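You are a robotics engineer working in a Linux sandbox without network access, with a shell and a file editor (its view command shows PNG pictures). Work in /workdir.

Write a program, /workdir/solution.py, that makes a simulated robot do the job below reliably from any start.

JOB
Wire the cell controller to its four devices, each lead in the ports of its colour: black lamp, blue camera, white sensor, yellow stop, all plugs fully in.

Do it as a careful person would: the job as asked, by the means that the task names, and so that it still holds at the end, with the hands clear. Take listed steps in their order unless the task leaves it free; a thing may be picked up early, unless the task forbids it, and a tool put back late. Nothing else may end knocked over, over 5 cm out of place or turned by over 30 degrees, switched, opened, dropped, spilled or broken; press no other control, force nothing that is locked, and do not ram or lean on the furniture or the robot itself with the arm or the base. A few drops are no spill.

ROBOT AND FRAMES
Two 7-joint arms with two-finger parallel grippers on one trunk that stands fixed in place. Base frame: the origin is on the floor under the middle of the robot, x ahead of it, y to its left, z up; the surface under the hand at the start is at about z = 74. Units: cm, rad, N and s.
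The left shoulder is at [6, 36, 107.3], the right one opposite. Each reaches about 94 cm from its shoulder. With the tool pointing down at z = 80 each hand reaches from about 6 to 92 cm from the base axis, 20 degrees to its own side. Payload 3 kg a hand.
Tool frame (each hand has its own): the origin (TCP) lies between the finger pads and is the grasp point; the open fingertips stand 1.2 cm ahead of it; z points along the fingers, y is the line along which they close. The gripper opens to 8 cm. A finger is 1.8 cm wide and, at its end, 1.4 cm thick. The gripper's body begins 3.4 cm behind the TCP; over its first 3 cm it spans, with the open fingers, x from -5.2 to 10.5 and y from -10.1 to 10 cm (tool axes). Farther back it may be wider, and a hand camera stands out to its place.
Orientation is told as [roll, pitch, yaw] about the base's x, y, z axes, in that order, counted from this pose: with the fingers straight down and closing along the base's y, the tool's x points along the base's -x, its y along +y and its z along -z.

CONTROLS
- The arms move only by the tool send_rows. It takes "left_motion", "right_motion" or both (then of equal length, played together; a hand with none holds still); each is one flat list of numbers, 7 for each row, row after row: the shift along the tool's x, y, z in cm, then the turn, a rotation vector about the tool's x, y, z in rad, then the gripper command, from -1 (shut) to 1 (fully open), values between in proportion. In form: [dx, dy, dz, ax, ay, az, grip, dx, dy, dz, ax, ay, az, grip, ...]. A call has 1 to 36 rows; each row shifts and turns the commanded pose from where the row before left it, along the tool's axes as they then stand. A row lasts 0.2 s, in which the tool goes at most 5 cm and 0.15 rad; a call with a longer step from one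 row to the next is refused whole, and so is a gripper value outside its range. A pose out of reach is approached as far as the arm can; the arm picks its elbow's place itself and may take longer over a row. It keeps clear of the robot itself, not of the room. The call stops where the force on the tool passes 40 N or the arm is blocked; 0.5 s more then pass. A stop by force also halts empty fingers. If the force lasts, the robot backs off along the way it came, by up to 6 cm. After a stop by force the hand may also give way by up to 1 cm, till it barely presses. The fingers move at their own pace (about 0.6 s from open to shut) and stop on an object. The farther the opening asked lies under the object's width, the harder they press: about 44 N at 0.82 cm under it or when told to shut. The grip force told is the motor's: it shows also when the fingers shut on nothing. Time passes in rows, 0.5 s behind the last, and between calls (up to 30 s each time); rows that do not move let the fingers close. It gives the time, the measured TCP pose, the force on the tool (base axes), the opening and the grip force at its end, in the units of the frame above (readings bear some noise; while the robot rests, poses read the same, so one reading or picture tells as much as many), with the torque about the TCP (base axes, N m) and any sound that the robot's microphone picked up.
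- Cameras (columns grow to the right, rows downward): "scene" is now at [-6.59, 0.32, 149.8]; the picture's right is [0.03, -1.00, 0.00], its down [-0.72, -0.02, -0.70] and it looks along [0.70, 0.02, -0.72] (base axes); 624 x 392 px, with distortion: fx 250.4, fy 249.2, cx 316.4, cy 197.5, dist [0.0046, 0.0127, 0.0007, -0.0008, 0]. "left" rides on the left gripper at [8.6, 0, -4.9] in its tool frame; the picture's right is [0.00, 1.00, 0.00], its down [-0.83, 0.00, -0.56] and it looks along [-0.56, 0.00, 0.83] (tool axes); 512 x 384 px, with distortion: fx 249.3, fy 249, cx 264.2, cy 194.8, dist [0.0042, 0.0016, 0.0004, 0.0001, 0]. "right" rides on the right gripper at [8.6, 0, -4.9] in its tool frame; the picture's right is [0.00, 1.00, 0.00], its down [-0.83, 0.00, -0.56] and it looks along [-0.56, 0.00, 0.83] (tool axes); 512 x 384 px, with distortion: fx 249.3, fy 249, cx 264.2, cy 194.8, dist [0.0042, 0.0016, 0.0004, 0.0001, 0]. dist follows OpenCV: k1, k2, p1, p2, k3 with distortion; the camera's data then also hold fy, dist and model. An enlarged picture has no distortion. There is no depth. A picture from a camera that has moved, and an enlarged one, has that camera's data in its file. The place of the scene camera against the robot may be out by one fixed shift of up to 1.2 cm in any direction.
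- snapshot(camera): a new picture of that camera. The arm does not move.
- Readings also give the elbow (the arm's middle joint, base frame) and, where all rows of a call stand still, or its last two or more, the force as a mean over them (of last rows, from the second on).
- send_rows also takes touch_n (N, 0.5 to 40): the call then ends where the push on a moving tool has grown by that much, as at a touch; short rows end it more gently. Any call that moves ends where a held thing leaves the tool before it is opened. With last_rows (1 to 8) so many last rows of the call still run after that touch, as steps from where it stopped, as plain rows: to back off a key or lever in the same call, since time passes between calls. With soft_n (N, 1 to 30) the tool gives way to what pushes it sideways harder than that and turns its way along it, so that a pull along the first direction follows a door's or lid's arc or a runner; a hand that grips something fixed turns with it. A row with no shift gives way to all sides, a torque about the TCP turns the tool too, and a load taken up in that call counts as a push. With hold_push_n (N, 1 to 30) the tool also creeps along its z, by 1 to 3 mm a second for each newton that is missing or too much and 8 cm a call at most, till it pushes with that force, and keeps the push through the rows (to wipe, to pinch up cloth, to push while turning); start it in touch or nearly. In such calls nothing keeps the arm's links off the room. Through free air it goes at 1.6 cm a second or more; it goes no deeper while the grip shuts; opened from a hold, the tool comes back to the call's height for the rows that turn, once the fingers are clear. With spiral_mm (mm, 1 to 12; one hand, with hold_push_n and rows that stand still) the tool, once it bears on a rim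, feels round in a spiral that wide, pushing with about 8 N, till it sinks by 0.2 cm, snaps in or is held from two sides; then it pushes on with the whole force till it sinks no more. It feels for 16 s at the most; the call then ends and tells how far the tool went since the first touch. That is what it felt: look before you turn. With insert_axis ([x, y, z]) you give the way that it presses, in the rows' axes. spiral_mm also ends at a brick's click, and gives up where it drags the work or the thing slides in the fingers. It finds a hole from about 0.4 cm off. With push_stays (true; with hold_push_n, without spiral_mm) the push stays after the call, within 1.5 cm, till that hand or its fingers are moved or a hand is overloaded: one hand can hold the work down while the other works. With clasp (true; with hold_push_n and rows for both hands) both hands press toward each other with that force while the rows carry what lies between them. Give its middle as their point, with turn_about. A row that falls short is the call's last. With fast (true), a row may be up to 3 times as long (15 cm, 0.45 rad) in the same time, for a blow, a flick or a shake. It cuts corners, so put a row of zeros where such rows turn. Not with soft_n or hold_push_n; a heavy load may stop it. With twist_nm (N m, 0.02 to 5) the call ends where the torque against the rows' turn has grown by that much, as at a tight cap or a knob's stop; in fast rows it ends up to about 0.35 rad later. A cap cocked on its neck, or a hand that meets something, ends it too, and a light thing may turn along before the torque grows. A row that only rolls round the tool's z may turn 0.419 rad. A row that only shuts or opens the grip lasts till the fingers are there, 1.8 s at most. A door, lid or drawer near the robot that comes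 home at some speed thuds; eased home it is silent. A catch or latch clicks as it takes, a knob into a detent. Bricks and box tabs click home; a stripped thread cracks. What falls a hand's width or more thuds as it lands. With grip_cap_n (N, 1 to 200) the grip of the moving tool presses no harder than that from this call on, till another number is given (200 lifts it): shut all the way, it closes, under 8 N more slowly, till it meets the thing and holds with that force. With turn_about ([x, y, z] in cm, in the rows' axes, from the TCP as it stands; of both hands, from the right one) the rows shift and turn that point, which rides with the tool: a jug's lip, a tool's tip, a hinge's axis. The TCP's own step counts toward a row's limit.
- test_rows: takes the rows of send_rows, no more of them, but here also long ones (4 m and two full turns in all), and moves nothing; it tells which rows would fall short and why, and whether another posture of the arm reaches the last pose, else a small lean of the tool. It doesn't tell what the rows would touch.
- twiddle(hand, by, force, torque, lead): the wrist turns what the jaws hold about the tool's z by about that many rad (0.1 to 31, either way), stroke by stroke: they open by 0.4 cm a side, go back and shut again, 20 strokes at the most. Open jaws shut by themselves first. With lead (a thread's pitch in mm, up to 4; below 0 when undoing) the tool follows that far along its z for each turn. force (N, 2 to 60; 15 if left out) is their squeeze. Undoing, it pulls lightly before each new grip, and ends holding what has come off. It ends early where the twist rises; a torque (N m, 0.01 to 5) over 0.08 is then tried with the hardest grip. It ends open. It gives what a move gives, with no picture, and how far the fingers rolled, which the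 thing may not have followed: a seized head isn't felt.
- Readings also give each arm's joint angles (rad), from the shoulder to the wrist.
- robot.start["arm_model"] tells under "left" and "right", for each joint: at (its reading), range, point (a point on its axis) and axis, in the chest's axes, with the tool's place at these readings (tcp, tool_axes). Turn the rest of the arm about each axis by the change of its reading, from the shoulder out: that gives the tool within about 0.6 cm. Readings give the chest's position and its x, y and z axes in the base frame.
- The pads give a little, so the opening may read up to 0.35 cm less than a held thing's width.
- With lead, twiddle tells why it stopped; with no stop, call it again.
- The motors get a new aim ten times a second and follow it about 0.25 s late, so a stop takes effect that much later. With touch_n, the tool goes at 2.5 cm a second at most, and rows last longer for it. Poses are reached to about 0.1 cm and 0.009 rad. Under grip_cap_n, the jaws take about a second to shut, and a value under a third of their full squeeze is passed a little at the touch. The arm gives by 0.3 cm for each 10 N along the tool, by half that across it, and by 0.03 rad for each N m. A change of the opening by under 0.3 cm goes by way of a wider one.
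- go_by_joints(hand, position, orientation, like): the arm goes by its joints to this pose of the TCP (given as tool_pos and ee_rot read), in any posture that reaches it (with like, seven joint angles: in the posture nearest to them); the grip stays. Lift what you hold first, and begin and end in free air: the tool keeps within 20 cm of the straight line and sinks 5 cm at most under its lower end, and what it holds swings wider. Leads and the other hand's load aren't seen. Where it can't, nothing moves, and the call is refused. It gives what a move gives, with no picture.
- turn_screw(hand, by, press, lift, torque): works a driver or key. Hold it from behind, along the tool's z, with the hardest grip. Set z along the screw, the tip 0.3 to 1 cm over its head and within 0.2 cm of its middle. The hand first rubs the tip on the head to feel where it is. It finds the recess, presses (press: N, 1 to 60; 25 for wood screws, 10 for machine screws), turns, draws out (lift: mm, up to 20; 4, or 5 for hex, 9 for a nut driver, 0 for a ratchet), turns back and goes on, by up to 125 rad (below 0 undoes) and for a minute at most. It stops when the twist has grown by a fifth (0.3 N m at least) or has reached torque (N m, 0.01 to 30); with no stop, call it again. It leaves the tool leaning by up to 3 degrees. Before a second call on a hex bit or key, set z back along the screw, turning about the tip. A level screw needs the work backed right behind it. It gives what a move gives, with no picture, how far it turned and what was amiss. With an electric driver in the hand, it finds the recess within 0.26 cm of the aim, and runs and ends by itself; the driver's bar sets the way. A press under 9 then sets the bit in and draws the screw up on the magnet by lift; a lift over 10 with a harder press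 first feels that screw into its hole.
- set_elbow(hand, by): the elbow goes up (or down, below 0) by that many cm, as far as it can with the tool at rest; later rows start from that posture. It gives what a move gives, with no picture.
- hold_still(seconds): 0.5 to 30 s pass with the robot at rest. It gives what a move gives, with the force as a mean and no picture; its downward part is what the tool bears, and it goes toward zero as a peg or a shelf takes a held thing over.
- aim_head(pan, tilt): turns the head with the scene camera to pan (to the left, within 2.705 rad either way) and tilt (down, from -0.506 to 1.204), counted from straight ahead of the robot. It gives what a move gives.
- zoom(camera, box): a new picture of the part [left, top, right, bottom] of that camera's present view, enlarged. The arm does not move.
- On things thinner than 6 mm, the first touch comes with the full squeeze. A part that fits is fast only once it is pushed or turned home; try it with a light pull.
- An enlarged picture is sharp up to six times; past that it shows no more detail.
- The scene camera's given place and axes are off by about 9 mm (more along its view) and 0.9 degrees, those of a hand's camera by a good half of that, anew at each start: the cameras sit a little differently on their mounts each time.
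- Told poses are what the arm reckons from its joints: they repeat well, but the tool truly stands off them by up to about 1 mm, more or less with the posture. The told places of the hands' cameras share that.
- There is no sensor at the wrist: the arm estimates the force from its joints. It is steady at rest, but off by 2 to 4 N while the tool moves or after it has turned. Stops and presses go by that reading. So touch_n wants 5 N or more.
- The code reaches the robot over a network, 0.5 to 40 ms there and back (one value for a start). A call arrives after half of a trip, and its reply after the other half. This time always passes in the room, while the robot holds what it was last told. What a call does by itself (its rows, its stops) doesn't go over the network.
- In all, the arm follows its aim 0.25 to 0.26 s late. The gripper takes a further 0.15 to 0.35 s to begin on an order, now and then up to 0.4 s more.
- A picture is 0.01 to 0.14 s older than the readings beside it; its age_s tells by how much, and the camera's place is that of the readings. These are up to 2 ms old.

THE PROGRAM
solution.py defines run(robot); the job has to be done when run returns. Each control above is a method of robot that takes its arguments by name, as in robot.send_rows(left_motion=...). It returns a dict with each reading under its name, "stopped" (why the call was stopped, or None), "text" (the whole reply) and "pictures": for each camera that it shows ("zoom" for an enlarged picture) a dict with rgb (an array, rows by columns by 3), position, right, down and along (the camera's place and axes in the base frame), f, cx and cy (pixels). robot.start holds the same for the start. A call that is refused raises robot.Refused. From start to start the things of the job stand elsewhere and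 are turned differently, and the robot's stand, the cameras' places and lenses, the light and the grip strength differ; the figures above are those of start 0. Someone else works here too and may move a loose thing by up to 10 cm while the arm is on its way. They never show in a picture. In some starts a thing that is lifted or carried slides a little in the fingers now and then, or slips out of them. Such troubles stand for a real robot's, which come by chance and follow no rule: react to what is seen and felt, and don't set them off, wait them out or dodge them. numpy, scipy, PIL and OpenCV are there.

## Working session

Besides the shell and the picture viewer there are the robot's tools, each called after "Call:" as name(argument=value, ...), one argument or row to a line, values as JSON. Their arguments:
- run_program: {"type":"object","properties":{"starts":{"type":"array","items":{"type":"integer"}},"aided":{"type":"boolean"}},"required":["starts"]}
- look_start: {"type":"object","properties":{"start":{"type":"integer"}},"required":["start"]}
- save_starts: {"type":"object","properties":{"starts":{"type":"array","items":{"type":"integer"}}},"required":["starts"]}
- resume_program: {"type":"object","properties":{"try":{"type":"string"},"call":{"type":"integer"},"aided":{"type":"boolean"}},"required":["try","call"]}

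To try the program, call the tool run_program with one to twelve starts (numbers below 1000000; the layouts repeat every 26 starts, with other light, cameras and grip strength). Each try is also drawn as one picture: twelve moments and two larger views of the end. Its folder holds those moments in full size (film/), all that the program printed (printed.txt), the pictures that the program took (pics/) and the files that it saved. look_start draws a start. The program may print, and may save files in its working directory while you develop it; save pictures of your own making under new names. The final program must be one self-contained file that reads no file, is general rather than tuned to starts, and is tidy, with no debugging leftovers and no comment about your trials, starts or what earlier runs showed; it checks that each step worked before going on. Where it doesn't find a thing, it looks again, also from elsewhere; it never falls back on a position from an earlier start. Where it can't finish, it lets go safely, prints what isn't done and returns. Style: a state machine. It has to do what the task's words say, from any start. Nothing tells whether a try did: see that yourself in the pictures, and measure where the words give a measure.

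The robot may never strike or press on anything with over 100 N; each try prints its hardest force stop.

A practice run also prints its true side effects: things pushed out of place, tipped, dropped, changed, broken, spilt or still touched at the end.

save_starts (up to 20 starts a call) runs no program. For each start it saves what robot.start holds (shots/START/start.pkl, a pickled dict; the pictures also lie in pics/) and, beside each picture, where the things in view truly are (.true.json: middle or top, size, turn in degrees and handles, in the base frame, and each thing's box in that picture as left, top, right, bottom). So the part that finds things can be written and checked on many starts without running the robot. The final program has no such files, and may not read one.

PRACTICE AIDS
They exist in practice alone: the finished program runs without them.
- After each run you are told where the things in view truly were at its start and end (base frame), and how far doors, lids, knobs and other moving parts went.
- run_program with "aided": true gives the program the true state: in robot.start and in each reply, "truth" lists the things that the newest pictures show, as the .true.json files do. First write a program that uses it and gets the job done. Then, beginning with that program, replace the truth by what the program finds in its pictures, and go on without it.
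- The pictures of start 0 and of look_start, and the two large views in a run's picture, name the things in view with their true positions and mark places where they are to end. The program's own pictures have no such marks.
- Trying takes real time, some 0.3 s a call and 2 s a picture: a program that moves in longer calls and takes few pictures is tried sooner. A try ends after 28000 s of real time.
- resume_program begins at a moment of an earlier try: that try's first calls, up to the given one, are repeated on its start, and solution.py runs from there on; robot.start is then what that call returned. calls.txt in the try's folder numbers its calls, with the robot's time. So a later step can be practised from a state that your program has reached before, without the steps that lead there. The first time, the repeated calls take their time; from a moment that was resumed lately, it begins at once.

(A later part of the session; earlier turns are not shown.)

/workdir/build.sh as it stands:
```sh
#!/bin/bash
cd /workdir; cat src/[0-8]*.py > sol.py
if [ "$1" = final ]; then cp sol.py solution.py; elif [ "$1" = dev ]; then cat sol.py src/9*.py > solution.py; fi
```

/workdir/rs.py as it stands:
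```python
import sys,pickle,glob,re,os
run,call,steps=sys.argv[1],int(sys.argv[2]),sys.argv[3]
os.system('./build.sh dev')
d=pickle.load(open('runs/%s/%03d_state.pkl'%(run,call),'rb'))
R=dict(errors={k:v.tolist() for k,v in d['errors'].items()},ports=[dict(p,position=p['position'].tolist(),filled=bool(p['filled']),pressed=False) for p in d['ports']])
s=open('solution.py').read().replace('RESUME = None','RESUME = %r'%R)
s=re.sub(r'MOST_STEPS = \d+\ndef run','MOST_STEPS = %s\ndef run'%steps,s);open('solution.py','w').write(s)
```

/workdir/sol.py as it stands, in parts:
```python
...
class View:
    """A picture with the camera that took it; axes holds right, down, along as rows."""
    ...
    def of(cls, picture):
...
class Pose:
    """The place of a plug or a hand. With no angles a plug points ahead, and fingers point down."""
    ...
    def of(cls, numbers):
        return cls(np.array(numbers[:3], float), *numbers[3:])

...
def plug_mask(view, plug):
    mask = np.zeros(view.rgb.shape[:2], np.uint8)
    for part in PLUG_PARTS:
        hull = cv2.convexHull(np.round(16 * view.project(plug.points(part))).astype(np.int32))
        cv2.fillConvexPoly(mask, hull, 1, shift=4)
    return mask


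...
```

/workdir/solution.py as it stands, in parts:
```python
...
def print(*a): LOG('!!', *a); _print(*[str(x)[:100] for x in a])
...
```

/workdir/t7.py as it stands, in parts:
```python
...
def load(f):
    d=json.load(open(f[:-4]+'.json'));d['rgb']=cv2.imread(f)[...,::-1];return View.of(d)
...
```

```bash
cd /workdir && cut -c1-180 runs/050_start592/log.txt; ./build.sh final; python3 -m pyflakes solution.py 2>&1 | head; awk 'length>120' solution.py | wc -l; python3 - <<'E'
import ast,re,collections
s=open('solution.py').read(); t=ast.parse(s)
names=[n.name for n in ast.walk(t) if isinstance(n,(ast.FunctionDef,ast.ClassDef))]
names+=[x.id for n in t.body if isinstance(n,ast.Assign) for x in n.targets if isinstance(x,ast.Name)]
names+=[a.asname or a.name for n in t.body if isinstance(n,(ast.Import,ast.ImportFrom)) for a in n.names]
print('unused:',[n for n in names if len(re.findall(r'\b%s\b'%n,s))<2])
print(re.findall(r'.*(?:open\(|pickle|truth|imwrite|trial|layout).*',s)); print(len(s.splitlines()))
E
```

```text
#8 t=120 straighten black left d=0.0  [45.72 37.68  1.38] -> [45.42 24.78 -1.57] W<K Y<KW 
     fit [45.65 37.52 74.7   1.39  0.    0.  ] moved [-0.07 -0.16  0.02]  0.0s
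     fit [47.34 -6.78 74.7  -0.73  0.    0.  ] moved [-0.18 -0.05 -0.03]  0.1s
     #26 row 17 changed by as much as was asked; the c {} [45.43, 25.19, 78.45] [0.7, -4.0, -1.2]
!! Not done: these plugs are not fully in: white, white, yellow, blue, yellow, blue, black, black.
python3.13: No module named pyflakes
0
unused: []
[]
1448
```

```bash
cd /workdir && python3 rs.py 049_start592 73 3 && cat >> solution.py <<'E'
_f2 = fit_plug; _k = [0]
def fit_plug(view, colour, guess):
    _k[0] += 1; p = _f2(view, colour, guess)
    return None if _k[0] % 2 else p
E
```

```text
(no output)
```

Call:
resume_program(
  try="049_start592",
  call=73,
)

```text
start 592: the program ran to its end; ended at 257 s after 90 calls; force stops 0; side effects: none; picture: runs/051_start592/film.png
truly, at the start (base frame, cm): yellow lead middle [49.8, 5.8, 74.3]; yellow plug middle [48.0, 30.7, 74.7], turned 4.0 degrees; yellow plug middle [51.3, -19.1, 74.7], turned -176.0 degrees; blue lead middle [69.6, 10.7, 74.3]; blue plug middle [67.5, 34.7, 74.7], turned 5.0 degrees; blue plug middle [71.9, -13.4, 74.7], turned -175.0 degrees; black lead middle [68.4, -7.2, 74.3]; black plug middle [62.8, 16.1, 74.7], turned 13.0 degrees; black plug middle [73.8, -30.6, 74.7], turned -167.0 degrees; white lead middle [67.4, -1.0, 74.3]; white plug middle [69.6, 22.8, 74.7], turned -5.0 degrees; white plug middle [65.5, -24.9, 74.7], turned 175.0 degrees
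truly, at the end (base frame, cm): yellow lead middle [39.4, 5.4, 74.3]; yellow plug middle [39.0, 30.4, 74.7], turned -3.0 degrees; yellow plug middle [38.4, -19.6, 74.7], turned 175.0 degrees; blue lead middle [69.1, 10.6, 74.3]; blue plug middle [67.6, 34.6, 74.7], turned 4.0 degrees; blue plug middle [72.0, -13.4, 74.7], turned -175.0 degrees; black lead middle [43.5, -0.5, 74.3]; black plug middle [44.5, 23.1, 74.7], turned -19.0 degrees; black plug middle [45.9, -24.1, 74.7], turned -177.0 degrees; white lead middle [52.1, -0.7, 74.8]; white plug middle [52.0, -24.7, 74.7], turned -5.0 degrees; white plug middle [52.7, 23.2, 74.7], turned -178.0 degrees; palm cover middle [57.0, -52.9, 74.4], turned -2.0 degrees; thumb nut middle [67.5, -51.5, 74.7], turned 90.0 degrees; gripper palm middle [55.7, -65.0, 76.0], turned -87.0 degrees; thumb nut middle [73.7, -51.5, 74.7], turned 90.0 degrees
Not done: these plugs are not fully in: white, white, yellow, blue, yellow, blue, black, black.
steps 3 setbacks 0
```

```bash
cd /workdir && cut -c1-180 runs/051_start592/log.txt; cat > h.py <<'E'
import pickle, glob, numpy as np, cv2
from sol import *
ims=[]
for f in sorted(glob.glob('runs/051_start592/*_hover.pkl'))[:8]:
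    d=pickle.load(open(f,'rb'))
    v=View(**dict(d['view'],rgb=d['view']['rgb'].astype(np.float32)))
    im=d['view']['rgb'].copy()
    if d['fit'] is not None:
        cs,_=cv2.findContours(plug_mask(v,Pose.of(d['fit'])),0,1); cv2.drawContours(im,cs,-1,(255,0,0),1)
    ims.append(cv2.resize(im,(320,240)))
while len(ims)<8: ims.append(ims[0]*0)
cv2.imwrite('v/a.png',np.vstack([np.hstack(ims[0::2]),np.hstack(ims[1::2])])[...,::-1])
E
python3 h.py; rm h.py; ./build.sh final
```

```text
#8 t=120 straighten black left d=0.0  [45.72 37.68  1.38] -> [45.42 24.78 -1.57] W<K Y<KW 
     fit [45.66 37.5  74.7   1.4   0.    0.  ] moved [-0.07 -0.18  0.03]  0.1s
     fit [45.68 37.52 74.7   1.41  0.    0.  ] moved [-0.04 -0.16  0.04]  0.1s
     fit None moved None  0.1s
     fit [47.25 -6.8  74.7  -0.77  0.    0.  ] moved [-0.27 -0.07 -0.07]  0.1s
     #30 row 16 changed by as much as was asked; the c {} [45.46, 25.17, 78.5] [0.0, -5.8, -0.8]
     no reach left hand: row 9 (row 9: the arm is stretched; short by 1.0 cm and 0.157 rad; another posture of the arm reaches 
#40 t=170 draw_out white left d=0.0  [ 53.12 -10.12  -1.12] -> [51.88 36.38  1.5 ] W<K Y<W 
     fit [52.78 -9.87 74.7  -1.19  0.    0.  ] moved [-0.33  0.26 -0.06]  0.1s
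     fit [52.8  -9.85 74.7  -1.17  0.    0.  ] moved [-0.32  0.27 -0.05]  0.1s
  fit [ unwind [2.297, 0.443, -2.492, 2.571, 0.442, 0.778, -0.513] [-0.272, -0.356, 0.082, 2.588, 0.105, 0.717, -0.264] 5.199999999999989 None
#60 t=209 straighten white left d=0.0  [51.93 38.28  1.3 ] -> [51.92 24.78 -1.57]  
     fit [51.8  38.08 74.7   1.28  0.    0.  ] moved [-0.13 -0.19 -0.03]  0.1s
     fit [51.79 37.99 74.7   1.28  0.    0.  ] moved [-0.14 -0.29 -0.03]  0.0s
     fit [52.03 -6.94 74.7  -1.15  0.    0.  ] moved [-0.29 -0.22  0.03]  0.0s
     fit [52.03 -6.91 74.7  -1.15  0.    0.  ] moved [-0.29 -0.19  0.04]  0.1s
     #82 row 18 changed by as much as was asked; the c {} [51.87, 25.28, 78.38] [-0.7, -4.0, -0.8]
!! Not done: these plugs are not fully in: white, white, yellow, blue, yellow, blue, black, black.
```

View /workdir/v/a.png

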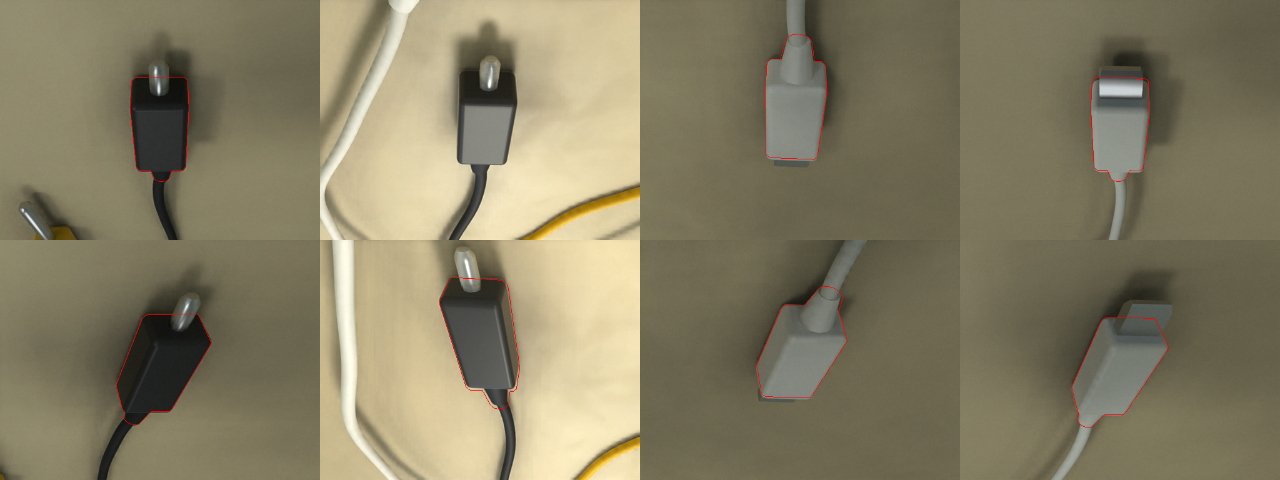

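```bash
cd /workdir && cp -r src src_final && cmp sol.py solution.py && md5sum solution.py && tail -5 solution.py
```

```text
7524b0cde01a9d644262d5f4a3606a26  solution.py
        return views


def run(robot):
    Job(robot).run()
```

Call:
run_program(
  starts=[702,703,704,705,706,707,708,709,710,711,712,713],
)

```text
start 702: the program ran to its end; ended at 631 s after 352 calls; force stops 0; side effects: none; picture: runs/052_start702/film.png
truly, at the start (base frame, cm): yellow lead middle [52.5, 7.5, 74.3]; yellow plug middle [58.3, 31.8, 74.7], turned -14.0 degrees; yellow plug middle [46.3, -16.7, 74.7], turned 166.0 degrees; blue lead middle [57.7, -14.3, 74.3]; blue plug middle [56.5, 9.8, 74.7], turned 3.0 degrees; blue plug middle [59.3, -38.4, 74.7], turned -177.0 degrees; black lead middle [65.3, 5.3, 74.3]; black plug middle [65.1, 29.3, 74.7], turned 0.0 degrees; black plug middle [65.1, -18.6, 74.7], turned 180.0 degrees; white lead middle [72.6, 1.4, 74.3]; white plug middle [73.6, 25.4, 74.7], turned -2.0 degrees; white plug middle [72.1, -22.5, 74.7], turned 178.0 degrees
truly, at the end (base frame, cm): yellow lead middle [64.5, -21.5, 76.2]; yellow plug middle [76.5, -8.0, 78.0], turned -90.0 degrees; yellow plug middle [76.5, -35.0, 78.0], turned -90.0 degrees; blue lead middle [63.3, 9.7, 75.9]; blue plug middle [75.6, 15.0, 78.0], turned -90.0 degrees; blue plug middle [75.6, 3.7, 78.0], turned -90.0 degrees; black lead middle [64.5, 11.5, 75.9]; black plug middle [75.5, 25.0, 78.0], turned -89.0 degrees; black plug middle [75.5, -2.0, 78.0], turned -90.0 degrees; white lead middle [63.4, -19.4, 75.7]; white plug middle [75.5, -13.7, 78.0], turned -90.0 degrees; white plug middle [75.5, -25.0, 78.0], turned -90.0 degrees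; palm cover middle [57.0, -57.9, 74.4], turned -2.0 degrees; thumb nut middle [67.5, -56.5, 74.7], turned 90.0 degrees; gripper palm middle [55.7, -70.0, 76.0], turned -87.0 degrees; thumb nut middle [73.7, -56.5, 74.7], turned 90.0 degrees
All eight plugs are in.

start 703: the program ran to its end; ended at 616 s after 361 calls; force stops 0; side effects: none; picture: runs/052_start703/film.png
truly, at the start (base frame, cm): yellow lead middle [66.4, -13.1, 74.3]; yellow plug middle [71.2, 11.4, 74.7], turned -10.0 degrees; yellow plug middle [60.4, -37.4, 74.7], turned 167.0 degrees; blue lead middle [53.9, -1.6, 74.3]; blue plug middle [57.5, 22.3, 74.7], turned -8.0 degrees; blue plug middle [50.6, -25.5, 74.7], turned 172.0 degrees; black lead middle [63.7, 2.0, 74.3]; black plug middle [61.5, 25.9, 74.7], turned 5.0 degrees; black plug middle [65.7, -21.9, 74.9], turned -175.0 degrees; white lead middle [73.0, -0.3, 74.3]; white plug middle [76.0, 23.5, 74.7], turned -7.0 degrees; white plug middle [70.3, -24.1, 74.7], turned 173.0 degrees
truly, at the end (base frame, cm): yellow lead middle [64.5, -16.5, 76.2]; yellow plug middle [76.5, -3.0, 78.0], turned -90.0 degrees; yellow plug middle [76.5, -30.0, 78.0], turned -90.0 degrees; blue lead middle [63.3, 14.6, 75.9]; blue plug middle [75.6, 20.0, 78.0], turned -90.0 degrees; blue plug middle [75.6, 8.7, 78.0], turned -89.0 degrees; black lead middle [64.6, 16.5, 75.9]; black plug middle [75.5, 30.0, 78.0], turned -90.0 degrees; black plug middle [75.5, 3.0, 78.0], turned -90.0 degrees; white lead middle [63.4, -14.5, 75.7]; white plug middle [75.4, -8.7, 78.0], turned -90.0 degrees; white plug middle [75.4, -20.0, 78.0], turned -90.0 degrees; palm cover middle [57.0, -52.9, 74.4], turned -2.0 degrees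; thumb nut middle [67.5, -51.5, 74.7], turned 90.0 degrees; gripper palm middle [55.7, -65.0, 76.0], turned -87.0 degrees; thumb nut middle [73.7, -51.5, 74.7], turned 90.0 degrees
All eight plugs are in.

start 704: the program ran to its end; ended at 522 s after 306 calls; force stops 0; side effects: none; picture: runs/052_start704/film.png
truly, at the start (base frame, cm): yellow lead middle [51.6, 2.5, 74.3]; yellow plug middle [52.6, 27.5, 74.7], turned -3.0 degrees; yellow plug middle [50.2, -22.5, 74.7], turned 177.0 degrees; blue lead middle [67.5, 9.1, 74.4]; blue plug middle [73.6, 32.4, 74.7], turned -6.0 degrees; blue plug middle [60.9, -14.1, 74.7], turned 166.0 degrees; black lead middle [68.0, -12.5, 74.4]; black plug middle [72.4, 10.8, 74.7], turned -3.0 degrees; black plug middle [62.3, -35.8, 74.7], turned 168.0 degrees; white lead middle [69.6, 3.4, 74.3]; white plug middle [66.9, 26.9, 74.7], turned 0.0 degrees; white plug middle [72.3, -20.3, 74.7], turned -174.0 degrees; palm cover middle [57.0, -52.9, 74.4], turned -2.0 degrees; thumb nut middle [67.5, -51.5, 74.7], turned 90.0 degrees
truly, at the end (base frame, cm): yellow lead middle [64.5, -16.6, 76.2]; yellow plug middle [76.5, -3.0, 78.0], turned -90.0 degrees; yellow plug middle [76.5, -30.0, 78.0], turned -90.0 degrees; blue lead middle [63.3, 14.7, 75.9]; blue plug middle [75.6, 20.0, 78.0], turned -90.0 degrees; blue plug middle [75.6, 8.7, 78.0], turned -90.0 degrees; black lead middle [64.6, 16.5, 75.9]; black plug middle [75.5, 30.0, 78.0], turned -90.0 degrees; black plug middle [75.5, 3.0, 78.0], turned -90.0 degrees; white lead middle [63.4, -14.5, 75.7]; white plug middle [75.4, -8.7, 78.0], turned -90.0 degrees; white plug middle [75.5, -20.0, 78.0], turned -90.0 degrees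; palm cover middle [57.0, -52.9, 74.4], turned -2.0 degrees; thumb nut middle [67.5, -51.5, 74.7], turned 90.0 degrees; gripper palm middle [55.7, -65.0, 76.0], turned -87.0 degrees; thumb nut middle [73.7, -51.5, 74.7], turned 90.0 degrees
All eight plugs are in.

start 705: the program ran to its end; ended at 612 s after 357 calls; force stops 0; side effects: none; picture: runs/052_start705/film.png
truly, at the start (base frame, cm): yellow lead middle [50.0, 2.5, 74.3]; yellow plug middle [50.7, 27.5, 74.7], turned -2.0 degrees; yellow plug middle [48.9, -22.4, 74.7], turned 178.0 degrees; blue lead middle [70.1, 13.4, 74.3]; blue plug middle [66.4, 37.1, 74.7], turned 5.0 degrees; blue plug middle [75.3, -10.2, 74.7], turned -169.0 degrees; black lead middle [60.5, 1.9, 74.3]; black plug middle [60.6, 25.9, 74.7], turned -1.0 degrees; black plug middle [60.1, -22.1, 74.7], turned 179.0 degrees; white lead middle [69.0, 1.8, 74.4]; white plug middle [72.8, 25.4, 74.7], turned -11.0 degrees; white plug middle [66.7, -22.0, 74.7], turned 175.0 degrees
truly, at the end (base frame, cm): yellow lead middle [64.5, -11.5, 76.2]; yellow plug middle [76.5, 2.0, 78.0], turned -90.0 degrees; yellow plug middle [76.5, -25.0, 78.0], turned -90.0 degrees; blue lead middle [63.4, 19.6, 75.7]; blue plug middle [75.6, 25.0, 78.0], turned -90.0 degrees; blue plug middle [75.6, 13.7, 78.0], turned -90.0 degrees; black lead middle [64.5, 21.4, 76.2]; black plug middle [75.5, 35.0, 78.0], turned -89.0 degrees; black plug middle [75.5, 8.0, 78.0], turned -89.0 degrees; white lead middle [63.5, -9.5, 75.7]; white plug middle [75.4, -3.7, 78.0], turned -90.0 degrees; white plug middle [75.5, -15.0, 78.0], turned -90.0 degrees; palm cover middle [57.0, -47.9, 74.4], turned -2.0 degrees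; gripper palm middle [55.7, -60.0, 76.0], turned -87.0 degrees; thumb nut middle [67.5, -46.5, 74.7], turned 90.0 degrees; left gripper finger middle [69.8, -54.9, 75.6], turned -90.0 degrees
All eight plugs are in.

start 706: the program ran to its end; ended at 613 s after 362 calls; force stops 0; side effects: none; picture: runs/052_start706/film.png
truly, at the start (base frame, cm): yellow lead middle [58.6, -16.7, 74.4]; yellow plug middle [51.5, 7.2, 74.7], turned 11.0 degrees; yellow plug middle [64.9, -40.8, 74.7], turned -170.0 degrees; blue lead middle [56.8, -5.0, 74.3]; blue plug middle [58.9, 19.0, 74.7], turned -4.0 degrees; blue plug middle [55.2, -29.1, 74.7], turned 176.0 degrees; black lead middle [67.7, 7.7, 74.3]; black plug middle [71.2, 31.4, 74.7], turned -9.0 degrees; black plug middle [63.9, -15.9, 74.7], turned 171.0 degrees; white lead middle [67.8, -8.7, 74.3]; white plug middle [70.9, 15.0, 74.7], turned -11.0 degrees; white plug middle [65.9, -32.6, 74.7], turned 176.0 degrees
truly, at the end (base frame, cm): yellow lead middle [64.5, -21.5, 76.2]; yellow plug middle [76.5, -8.0, 78.0], turned -90.0 degrees; yellow plug middle [76.5, -35.0, 78.0], turned -90.0 degrees; blue lead middle [63.3, 9.7, 75.8]; blue plug middle [75.6, 15.0, 78.0], turned -90.0 degrees; blue plug middle [75.6, 3.7, 78.0], turned -90.0 degrees; black lead middle [64.6, 11.5, 75.8]; black plug middle [75.5, 25.0, 78.0], turned -90.0 degrees; black plug middle [75.5, -2.0, 78.0], turned -90.0 degrees; white lead middle [63.4, -19.4, 75.7]; white plug middle [75.5, -13.6, 78.0], turned -90.0 degrees; white plug middle [75.5, -25.0, 78.0], turned -90.0 degrees; palm cover middle [57.0, -57.9, 74.4], turned -2.0 degrees; thumb nut middle [67.5, -56.5, 74.7], turned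 90.0 degrees; gripper palm middle [55.7, -70.0, 76.0], turned -87.0 degrees; thumb nut middle [73.7, -56.5, 74.7], turned 90.0 degrees
All eight plugs are in.

start 707: the program ran to its end; ended at 614 s after 349 calls; force stops 0; side effects: none; picture: runs/052_start707/film.png
truly, at the start (base frame, cm): yellow lead middle [54.8, -14.1, 74.3]; yellow plug middle [53.9, 10.9, 74.7], turned 2.0 degrees; yellow plug middle [55.4, -39.1, 74.7], turned -178.0 degrees; blue lead middle [64.3, -11.5, 74.3]; blue plug middle [60.0, 12.2, 74.7], turned 11.0 degrees; blue plug middle [69.0, -35.2, 74.7], turned -169.0 degrees; black lead middle [69.1, -19.2, 74.3]; black plug middle [64.6, 4.4, 74.7], turned 10.0 degrees; black plug middle [73.3, -42.8, 74.7], turned -170.0 degrees; white lead middle [73.3, 5.3, 74.3]; white plug middle [74.8, 29.2, 74.7], turned -3.0 degrees; white plug middle [72.2, -18.7, 74.7], turned 177.0 degrees; palm cover middle [57.0, -57.9, 74.4], turned -2.0 degrees
truly, at the end (base frame, cm): yellow lead middle [64.5, -21.5, 76.2]; yellow plug middle [76.5, -8.0, 78.0], turned -90.0 degrees; yellow plug middle [76.5, -34.9, 78.0], turned -91.0 degrees; blue lead middle [63.3, 9.7, 75.9]; blue plug middle [75.6, 15.0, 78.0], turned -90.0 degrees; blue plug middle [75.6, 3.7, 78.0], turned -90.0 degrees; black lead middle [64.6, 11.5, 75.9]; black plug middle [75.5, 25.1, 78.0], turned -91.0 degrees; black plug middle [75.5, -2.0, 78.0], turned -89.0 degrees; white lead middle [63.4, -19.5, 75.7]; white plug middle [75.4, -13.7, 78.0], turned -90.0 degrees; white plug middle [75.5, -25.0, 78.0], turned -90.0 degrees; palm cover middle [57.0, -57.9, 74.4], turned -2.0 degrees; thumb nut middle [67.5, -56.5, 74.7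], turned 90.0 degrees; gripper palm middle [55.7, -70.0, 76.0], turned -87.0 degrees; thumb nut middle [73.7, -56.5, 74.7], turned 90.0 degrees
All eight plugs are in.

start 708: the program ran to its end; ended at 599 s after 355 calls; force stops 0; side effects: none; picture: runs/052_start708/film.png
truly, at the start (base frame, cm): yellow lead middle [56.2, -5.4, 74.3]; yellow plug middle [56.6, 19.5, 74.7], turned -3.0 degrees; yellow plug middle [59.6, -30.0, 74.7], turned -163.0 degrees; blue lead middle [54.0, 6.8, 74.5]; blue plug middle [50.9, 30.7, 74.7], turned 7.0 degrees; blue plug middle [56.3, -17.2, 75.0], turned -178.0 degrees; black lead middle [72.9, -11.5, 74.3]; black plug middle [70.7, 12.4, 74.7], turned 5.0 degrees; black plug middle [74.7, -35.4, 74.7], turned -175.0 degrees; white lead middle [68.5, 7.1, 74.3]; white plug middle [67.6, 31.0, 74.7], turned 3.0 degrees; white plug middle [69.8, -16.9, 74.7], turned -177.0 degrees; palm cover middle [57.0, -52.9, 74.4], turned -2.0 degrees; thumb nut middle [67.5, -51.5, 74.7], turned 90.0 degrees
truly, at the end (base frame, cm): yellow lead middle [64.5, -16.5, 76.2]; yellow plug middle [76.5, -3.0, 78.0], turned -90.0 degrees; yellow plug middle [76.5, -30.0, 78.0], turned -90.0 degrees; blue lead middle [63.3, 14.7, 75.8]; blue plug middle [75.6, 20.0, 78.0], turned -90.0 degrees; blue plug middle [75.6, 8.7, 78.0], turned -90.0 degrees; black lead middle [64.6, 16.5, 75.8]; black plug middle [75.5, 30.0, 78.0], turned -90.0 degrees; black plug middle [75.5, 3.0, 78.0], turned -90.0 degrees; white lead middle [63.4, -14.5, 75.7]; white plug middle [75.4, -8.7, 78.0], turned -90.0 degrees; white plug middle [75.4, -20.0, 78.0], turned -90.0 degrees; palm cover middle [57.0, -52.9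, 74.4], turned -2.0 degrees; thumb nut middle [67.5, -51.5, 74.7], turned 90.0 degrees; gripper palm middle [55.7, -65.0, 76.0], turned -87.0 degrees; thumb nut middle [73.7, -51.5, 74.7], turned 90.0 degrees
All eight plugs are in.

start 709: the program ran to its end; ended at 595 s after 355 calls; force stops 0; side effects: none; picture: runs/052_start709/film.png
truly, at the start (base frame, cm): yellow lead middle [49.7, -4.0, 74.3]; yellow plug middle [50.3, 21.0, 74.7], turned -2.0 degrees; yellow plug middle [48.8, -29.0, 74.7], turned 178.0 degrees; blue lead middle [55.1, 8.0, 74.3]; blue plug middle [51.3, 31.8, 74.7], turned 10.0 degrees; blue plug middle [59.3, -15.8, 74.7], turned -171.0 degrees; black lead middle [73.8, -2.9, 74.3]; black plug middle [74.6, 21.1, 74.7], turned -2.0 degrees; black plug middle [72.7, -26.8, 74.7], turned 178.0 degrees; white lead middle [68.3, 2.0, 74.3]; white plug middle [70.6, 25.9, 74.7], turned -5.0 degrees; white plug middle [66.4, -21.9, 74.7], turned 175.0 degrees; thumb nut middle [67.5, -51.5, 74.7], turned 90.0 degrees; thumb nut middle [73.7, -51.5, 74.7], turned 90.0 degrees; palm cover middle [57.0, -52.9, 74.4], turned -2.0 degrees
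truly, at the end (base frame, cm): yellow lead middle [64.5, -16.5, 76.3]; yellow plug middle [76.5, -3.0, 78.0], turned -90.0 degrees; yellow plug middle [76.5, -30.0, 78.0], turned -90.0 degrees; blue lead middle [63.3, 14.7, 75.9]; blue plug middle [75.6, 20.0, 78.0], turned -90.0 degrees; blue plug middle [75.6, 8.7, 78.0], turned -90.0 degrees; black lead middle [64.5, 16.4, 75.9]; black plug middle [75.5, 30.0, 78.0], turned -89.0 degrees; black plug middle [75.5, 3.0, 78.0], turned -90.0 degrees; white lead middle [63.4, -14.4, 75.8]; white plug middle [75.4, -8.7, 78.0], turned -90.0 degrees; white plug middle [75.4, -20.0, 78.0], turned -90.0 degrees; palm cover middle [57.0, -52.9, 74.4], turned -2.0 degrees; thumb nut middle [67.5, -51.5, 74.7], turned 90.0 degrees; gripper palm middle [55.7, -65.0, 76.0], turned -87.0 degrees; thumb nut middle [73.7, -51.5, 74.7], turned 90.0 degrees
All eight plugs are in.

start 710: the program ran to its end; ended at 549 s after 317 calls; force stops 0; side effects: none; picture: runs/052_start710/film.png
truly, at the start (base frame, cm): yellow lead middle [51.9, 13.9, 74.3]; yellow plug middle [51.6, 38.9, 74.7], turned 0.0 degrees; yellow plug middle [51.8, -11.1, 74.7], turned -180.0 degrees; blue lead middle [55.7, 5.8, 74.3]; blue plug middle [54.4, 29.9, 74.7], turned 3.0 degrees; blue plug middle [57.2, -18.3, 74.7], turned -177.0 degrees; black lead middle [62.9, -5.7, 74.3]; black plug middle [63.9, 18.3, 74.7], turned -3.0 degrees; black plug middle [61.6, -29.6, 74.7], turned 177.0 degrees; white lead middle [69.1, 4.2, 74.3]; white plug middle [70.0, 28.1, 74.7], turned -2.0 degrees; white plug middle [68.5, -19.8, 74.7], turned 178.0 degrees
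truly, at the end (base frame, cm): yellow lead middle [64.5, -11.5, 76.2]; yellow plug middle [76.5, 2.0, 78.0], turned -90.0 degrees; yellow plug middle [76.5, -25.0, 78.0], turned -90.0 degrees; blue lead middle [63.3, 19.7, 75.9]; blue plug middle [75.7, 25.0, 78.0], turned -90.0 degrees; blue plug middle [75.6, 13.7, 78.0], turned -90.0 degrees; black lead middle [64.6, 21.5, 75.9]; black plug middle [75.5, 35.0, 78.0], turned -90.0 degrees; black plug middle [75.5, 8.0, 78.0], turned -90.0 degrees; white lead middle [63.4, -9.4, 75.8]; white plug middle [75.4, -3.7, 78.0], turned -90.0 degrees; white plug middle [75.5, -15.0, 78.0], turned -90.0 degrees; palm cover middle [57.0, -47.9, 74.4], turned -2.0 degrees; gripper palm middle [55.7, -60.0, 76.0], turned -87.0 degrees; thumb nut middle [67.5, -46.5, 74.7], turned 90.0 degrees; left gripper finger middle [69.8, -54.9, 75.6], turned -90.0 degrees
All eight plugs are in.

start 711: the program ran to its end; ended at 552 s after 319 calls; force stops 0; side effects: none; picture: runs/052_start711/film.png
truly, at the start (base frame, cm): yellow lead middle [51.5, 3.3, 74.3]; yellow plug middle [50.1, 28.3, 74.7], turned 3.0 degrees; yellow plug middle [52.5, -21.7, 74.7], turned -177.0 degrees; blue lead middle [62.2, 8.4, 74.3]; blue plug middle [63.8, 32.5, 74.7], turned -4.0 degrees; blue plug middle [60.8, -15.7, 74.7], turned 176.0 degrees; black lead middle [68.1, -9.6, 74.5]; black plug middle [58.5, 12.4, 74.7], turned 23.0 degrees; black plug middle [75.8, -32.2, 74.7], turned -167.0 degrees; white lead middle [72.4, -9.9, 74.3]; white plug middle [75.0, 13.7, 74.7], turned -2.0 degrees; white plug middle [69.1, -33.3, 74.7], turned 179.0 degrees; palm cover middle [57.0, -57.9, 74.4], turned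 -2.0 degrees; thumb nut middle [67.5, -56.5, 74.7], turned 90.0 degrees
truly, at the end (base frame, cm): yellow lead middle [64.5, -21.5, 76.2]; yellow plug middle [76.5, -8.0, 78.0], turned -90.0 degrees; yellow plug middle [76.5, -35.0, 78.0], turned -90.0 degrees; blue lead middle [63.4, 9.5, 75.7]; blue plug middle [75.6, 15.0, 78.0], turned -90.0 degrees; blue plug middle [75.6, 3.7, 78.0], turned -90.0 degrees; black lead middle [64.5, 11.5, 76.2]; black plug middle [75.5, 25.0, 78.0], turned -90.0 degrees; black plug middle [75.5, -2.0, 78.0], turned -89.0 degrees; white lead middle [63.4, -19.4, 75.7]; white plug middle [75.4, -13.7, 78.0], turned -90.0 degrees; white plug middle [75.5, -25.0, 78.0], turned -90.0 degrees; palm cover middle [57.0, -57.9, 74.4], turned -2.0 degrees; thumb nut middle [67.5, -56.5, 74.7], turned 90.0 degrees; gripper palm middle [55.7, -70.0, 76.0], turned -87.0 degrees; thumb nut middle [73.7, -56.5, 74.7], turned 90.0 degrees
All eight plugs are in.

start 712: the program ran to its end; ended at 603 s after 351 calls; force stops 0; side effects: none; picture: runs/052_start712/film.png
truly, at the start (base frame, cm): yellow lead middle [62.3, -17.8, 74.3]; yellow plug middle [60.7, 7.2, 74.7], turned 3.0 degrees; yellow plug middle [63.7, -42.8, 74.7], turned -177.0 degrees; blue lead middle [57.8, -9.0, 74.3]; blue plug middle [57.9, 15.1, 74.7], turned 0.0 degrees; blue plug middle [58.1, -33.2, 74.7], turned -180.0 degrees; black lead middle [64.4, 4.5, 74.3]; black plug middle [63.3, 28.5, 74.7], turned 2.0 degrees; black plug middle [65.1, -19.4, 74.7], turned -178.0 degrees; white lead middle [68.3, -6.3, 74.3]; white plug middle [67.4, 17.6, 74.7], turned 3.0 degrees; white plug middle [69.6, -30.2, 74.7], turned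 -177.0 degrees; palm cover middle [57.0, -57.9, 74.4], turned -2.0 degrees; thumb nut middle [67.5, -56.5, 74.7], turned 90.0 degrees
truly, at the end (base frame, cm): yellow lead middle [64.5, -21.5, 76.2]; yellow plug middle [76.5, -8.0, 78.0], turned -90.0 degrees; yellow plug middle [76.5, -35.0, 78.0], turned -90.0 degrees; blue lead middle [63.3, 9.7, 75.9]; blue plug middle [75.6, 15.0, 78.0], turned -90.0 degrees; blue plug middle [75.6, 3.7, 78.0], turned -90.0 degrees; black lead middle [64.6, 11.5, 75.8]; black plug middle [75.5, 25.0, 78.0], turned -90.0 degrees; black plug middle [75.5, -2.0, 78.0], turned -90.0 degrees; white lead middle [63.4, -19.4, 75.7]; white plug middle [75.5, -13.6, 78.0], turned -90.0 degrees; white plug middle [75.5, -25.0, 78.0], turned -90.0 degrees; palm cover middle [57.0, -57.9, 74.4], turned -2.0 degrees; thumb nut middle [67.5, -56.5, 74.7], turned 90.0 degrees; gripper palm middle [55.7, -70.0, 76.0], turned -87.0 degrees; thumb nut middle [73.7, -56.5, 74.7], turned 90.0 degrees
All eight plugs are in.

start 713: the program ran to its end; ended at 589 s after 350 calls; force stops 0; side effects: none; picture: runs/052_start713/film.png
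truly, at the start (base frame, cm): yellow lead middle [48.7, 1.0, 74.3]; yellow plug middle [50.7, 25.9, 74.7], turned -5.0 degrees; yellow plug middle [46.4, -23.9, 74.7], turned 175.0 degrees; blue lead middle [57.3, -4.5, 74.3]; blue plug middle [56.2, 19.6, 74.7], turned 3.0 degrees; blue plug middle [58.8, -28.6, 74.7], turned -177.0 degrees; black lead middle [64.4, 8.2, 74.3]; black plug middle [63.4, 32.2, 74.7], turned 2.0 degrees; black plug middle [65.1, -15.7, 74.7], turned -178.0 degrees; white lead middle [72.8, 9.7, 74.3]; white plug middle [75.8, 33.4, 74.7], turned -7.0 degrees; white plug middle [70.0, -14.1, 74.7], turned 173.0 degrees
truly, at the end (base frame, cm): yellow lead middle [64.5, -16.5, 76.2]; yellow plug middle [76.5, -3.0, 78.0], turned -90.0 degrees; yellow plug middle [76.5, -30.0, 78.0], turned -91.0 degrees; blue lead middle [63.3, 14.7, 75.9]; blue plug middle [75.6, 20.0, 78.0], turned -90.0 degrees; blue plug middle [75.6, 8.7, 78.0], turned -90.0 degrees; black lead middle [64.6, 16.5, 75.9]; black plug middle [75.5, 30.0, 78.0], turned -91.0 degrees; black plug middle [75.5, 3.0, 78.0], turned -90.0 degrees; white lead middle [63.4, -14.4, 75.8]; white plug middle [75.4, -8.7, 78.0], turned -90.0 degrees; white plug middle [75.4, -20.0, 78.0], turned -90.0 degrees; palm cover middle [57.0, -52.9, 74.4], turned -2.0 degrees; thumb nut middle [67.5, -51.5, 74.7], turned 90.0 degrees; gripper palm middle [55.7, -65.0, 76.0], turned -87.0 degrees; thumb nut middle [73.7, -51.5, 74.7], turned 90.0 degrees
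All eight plugs are in.
```

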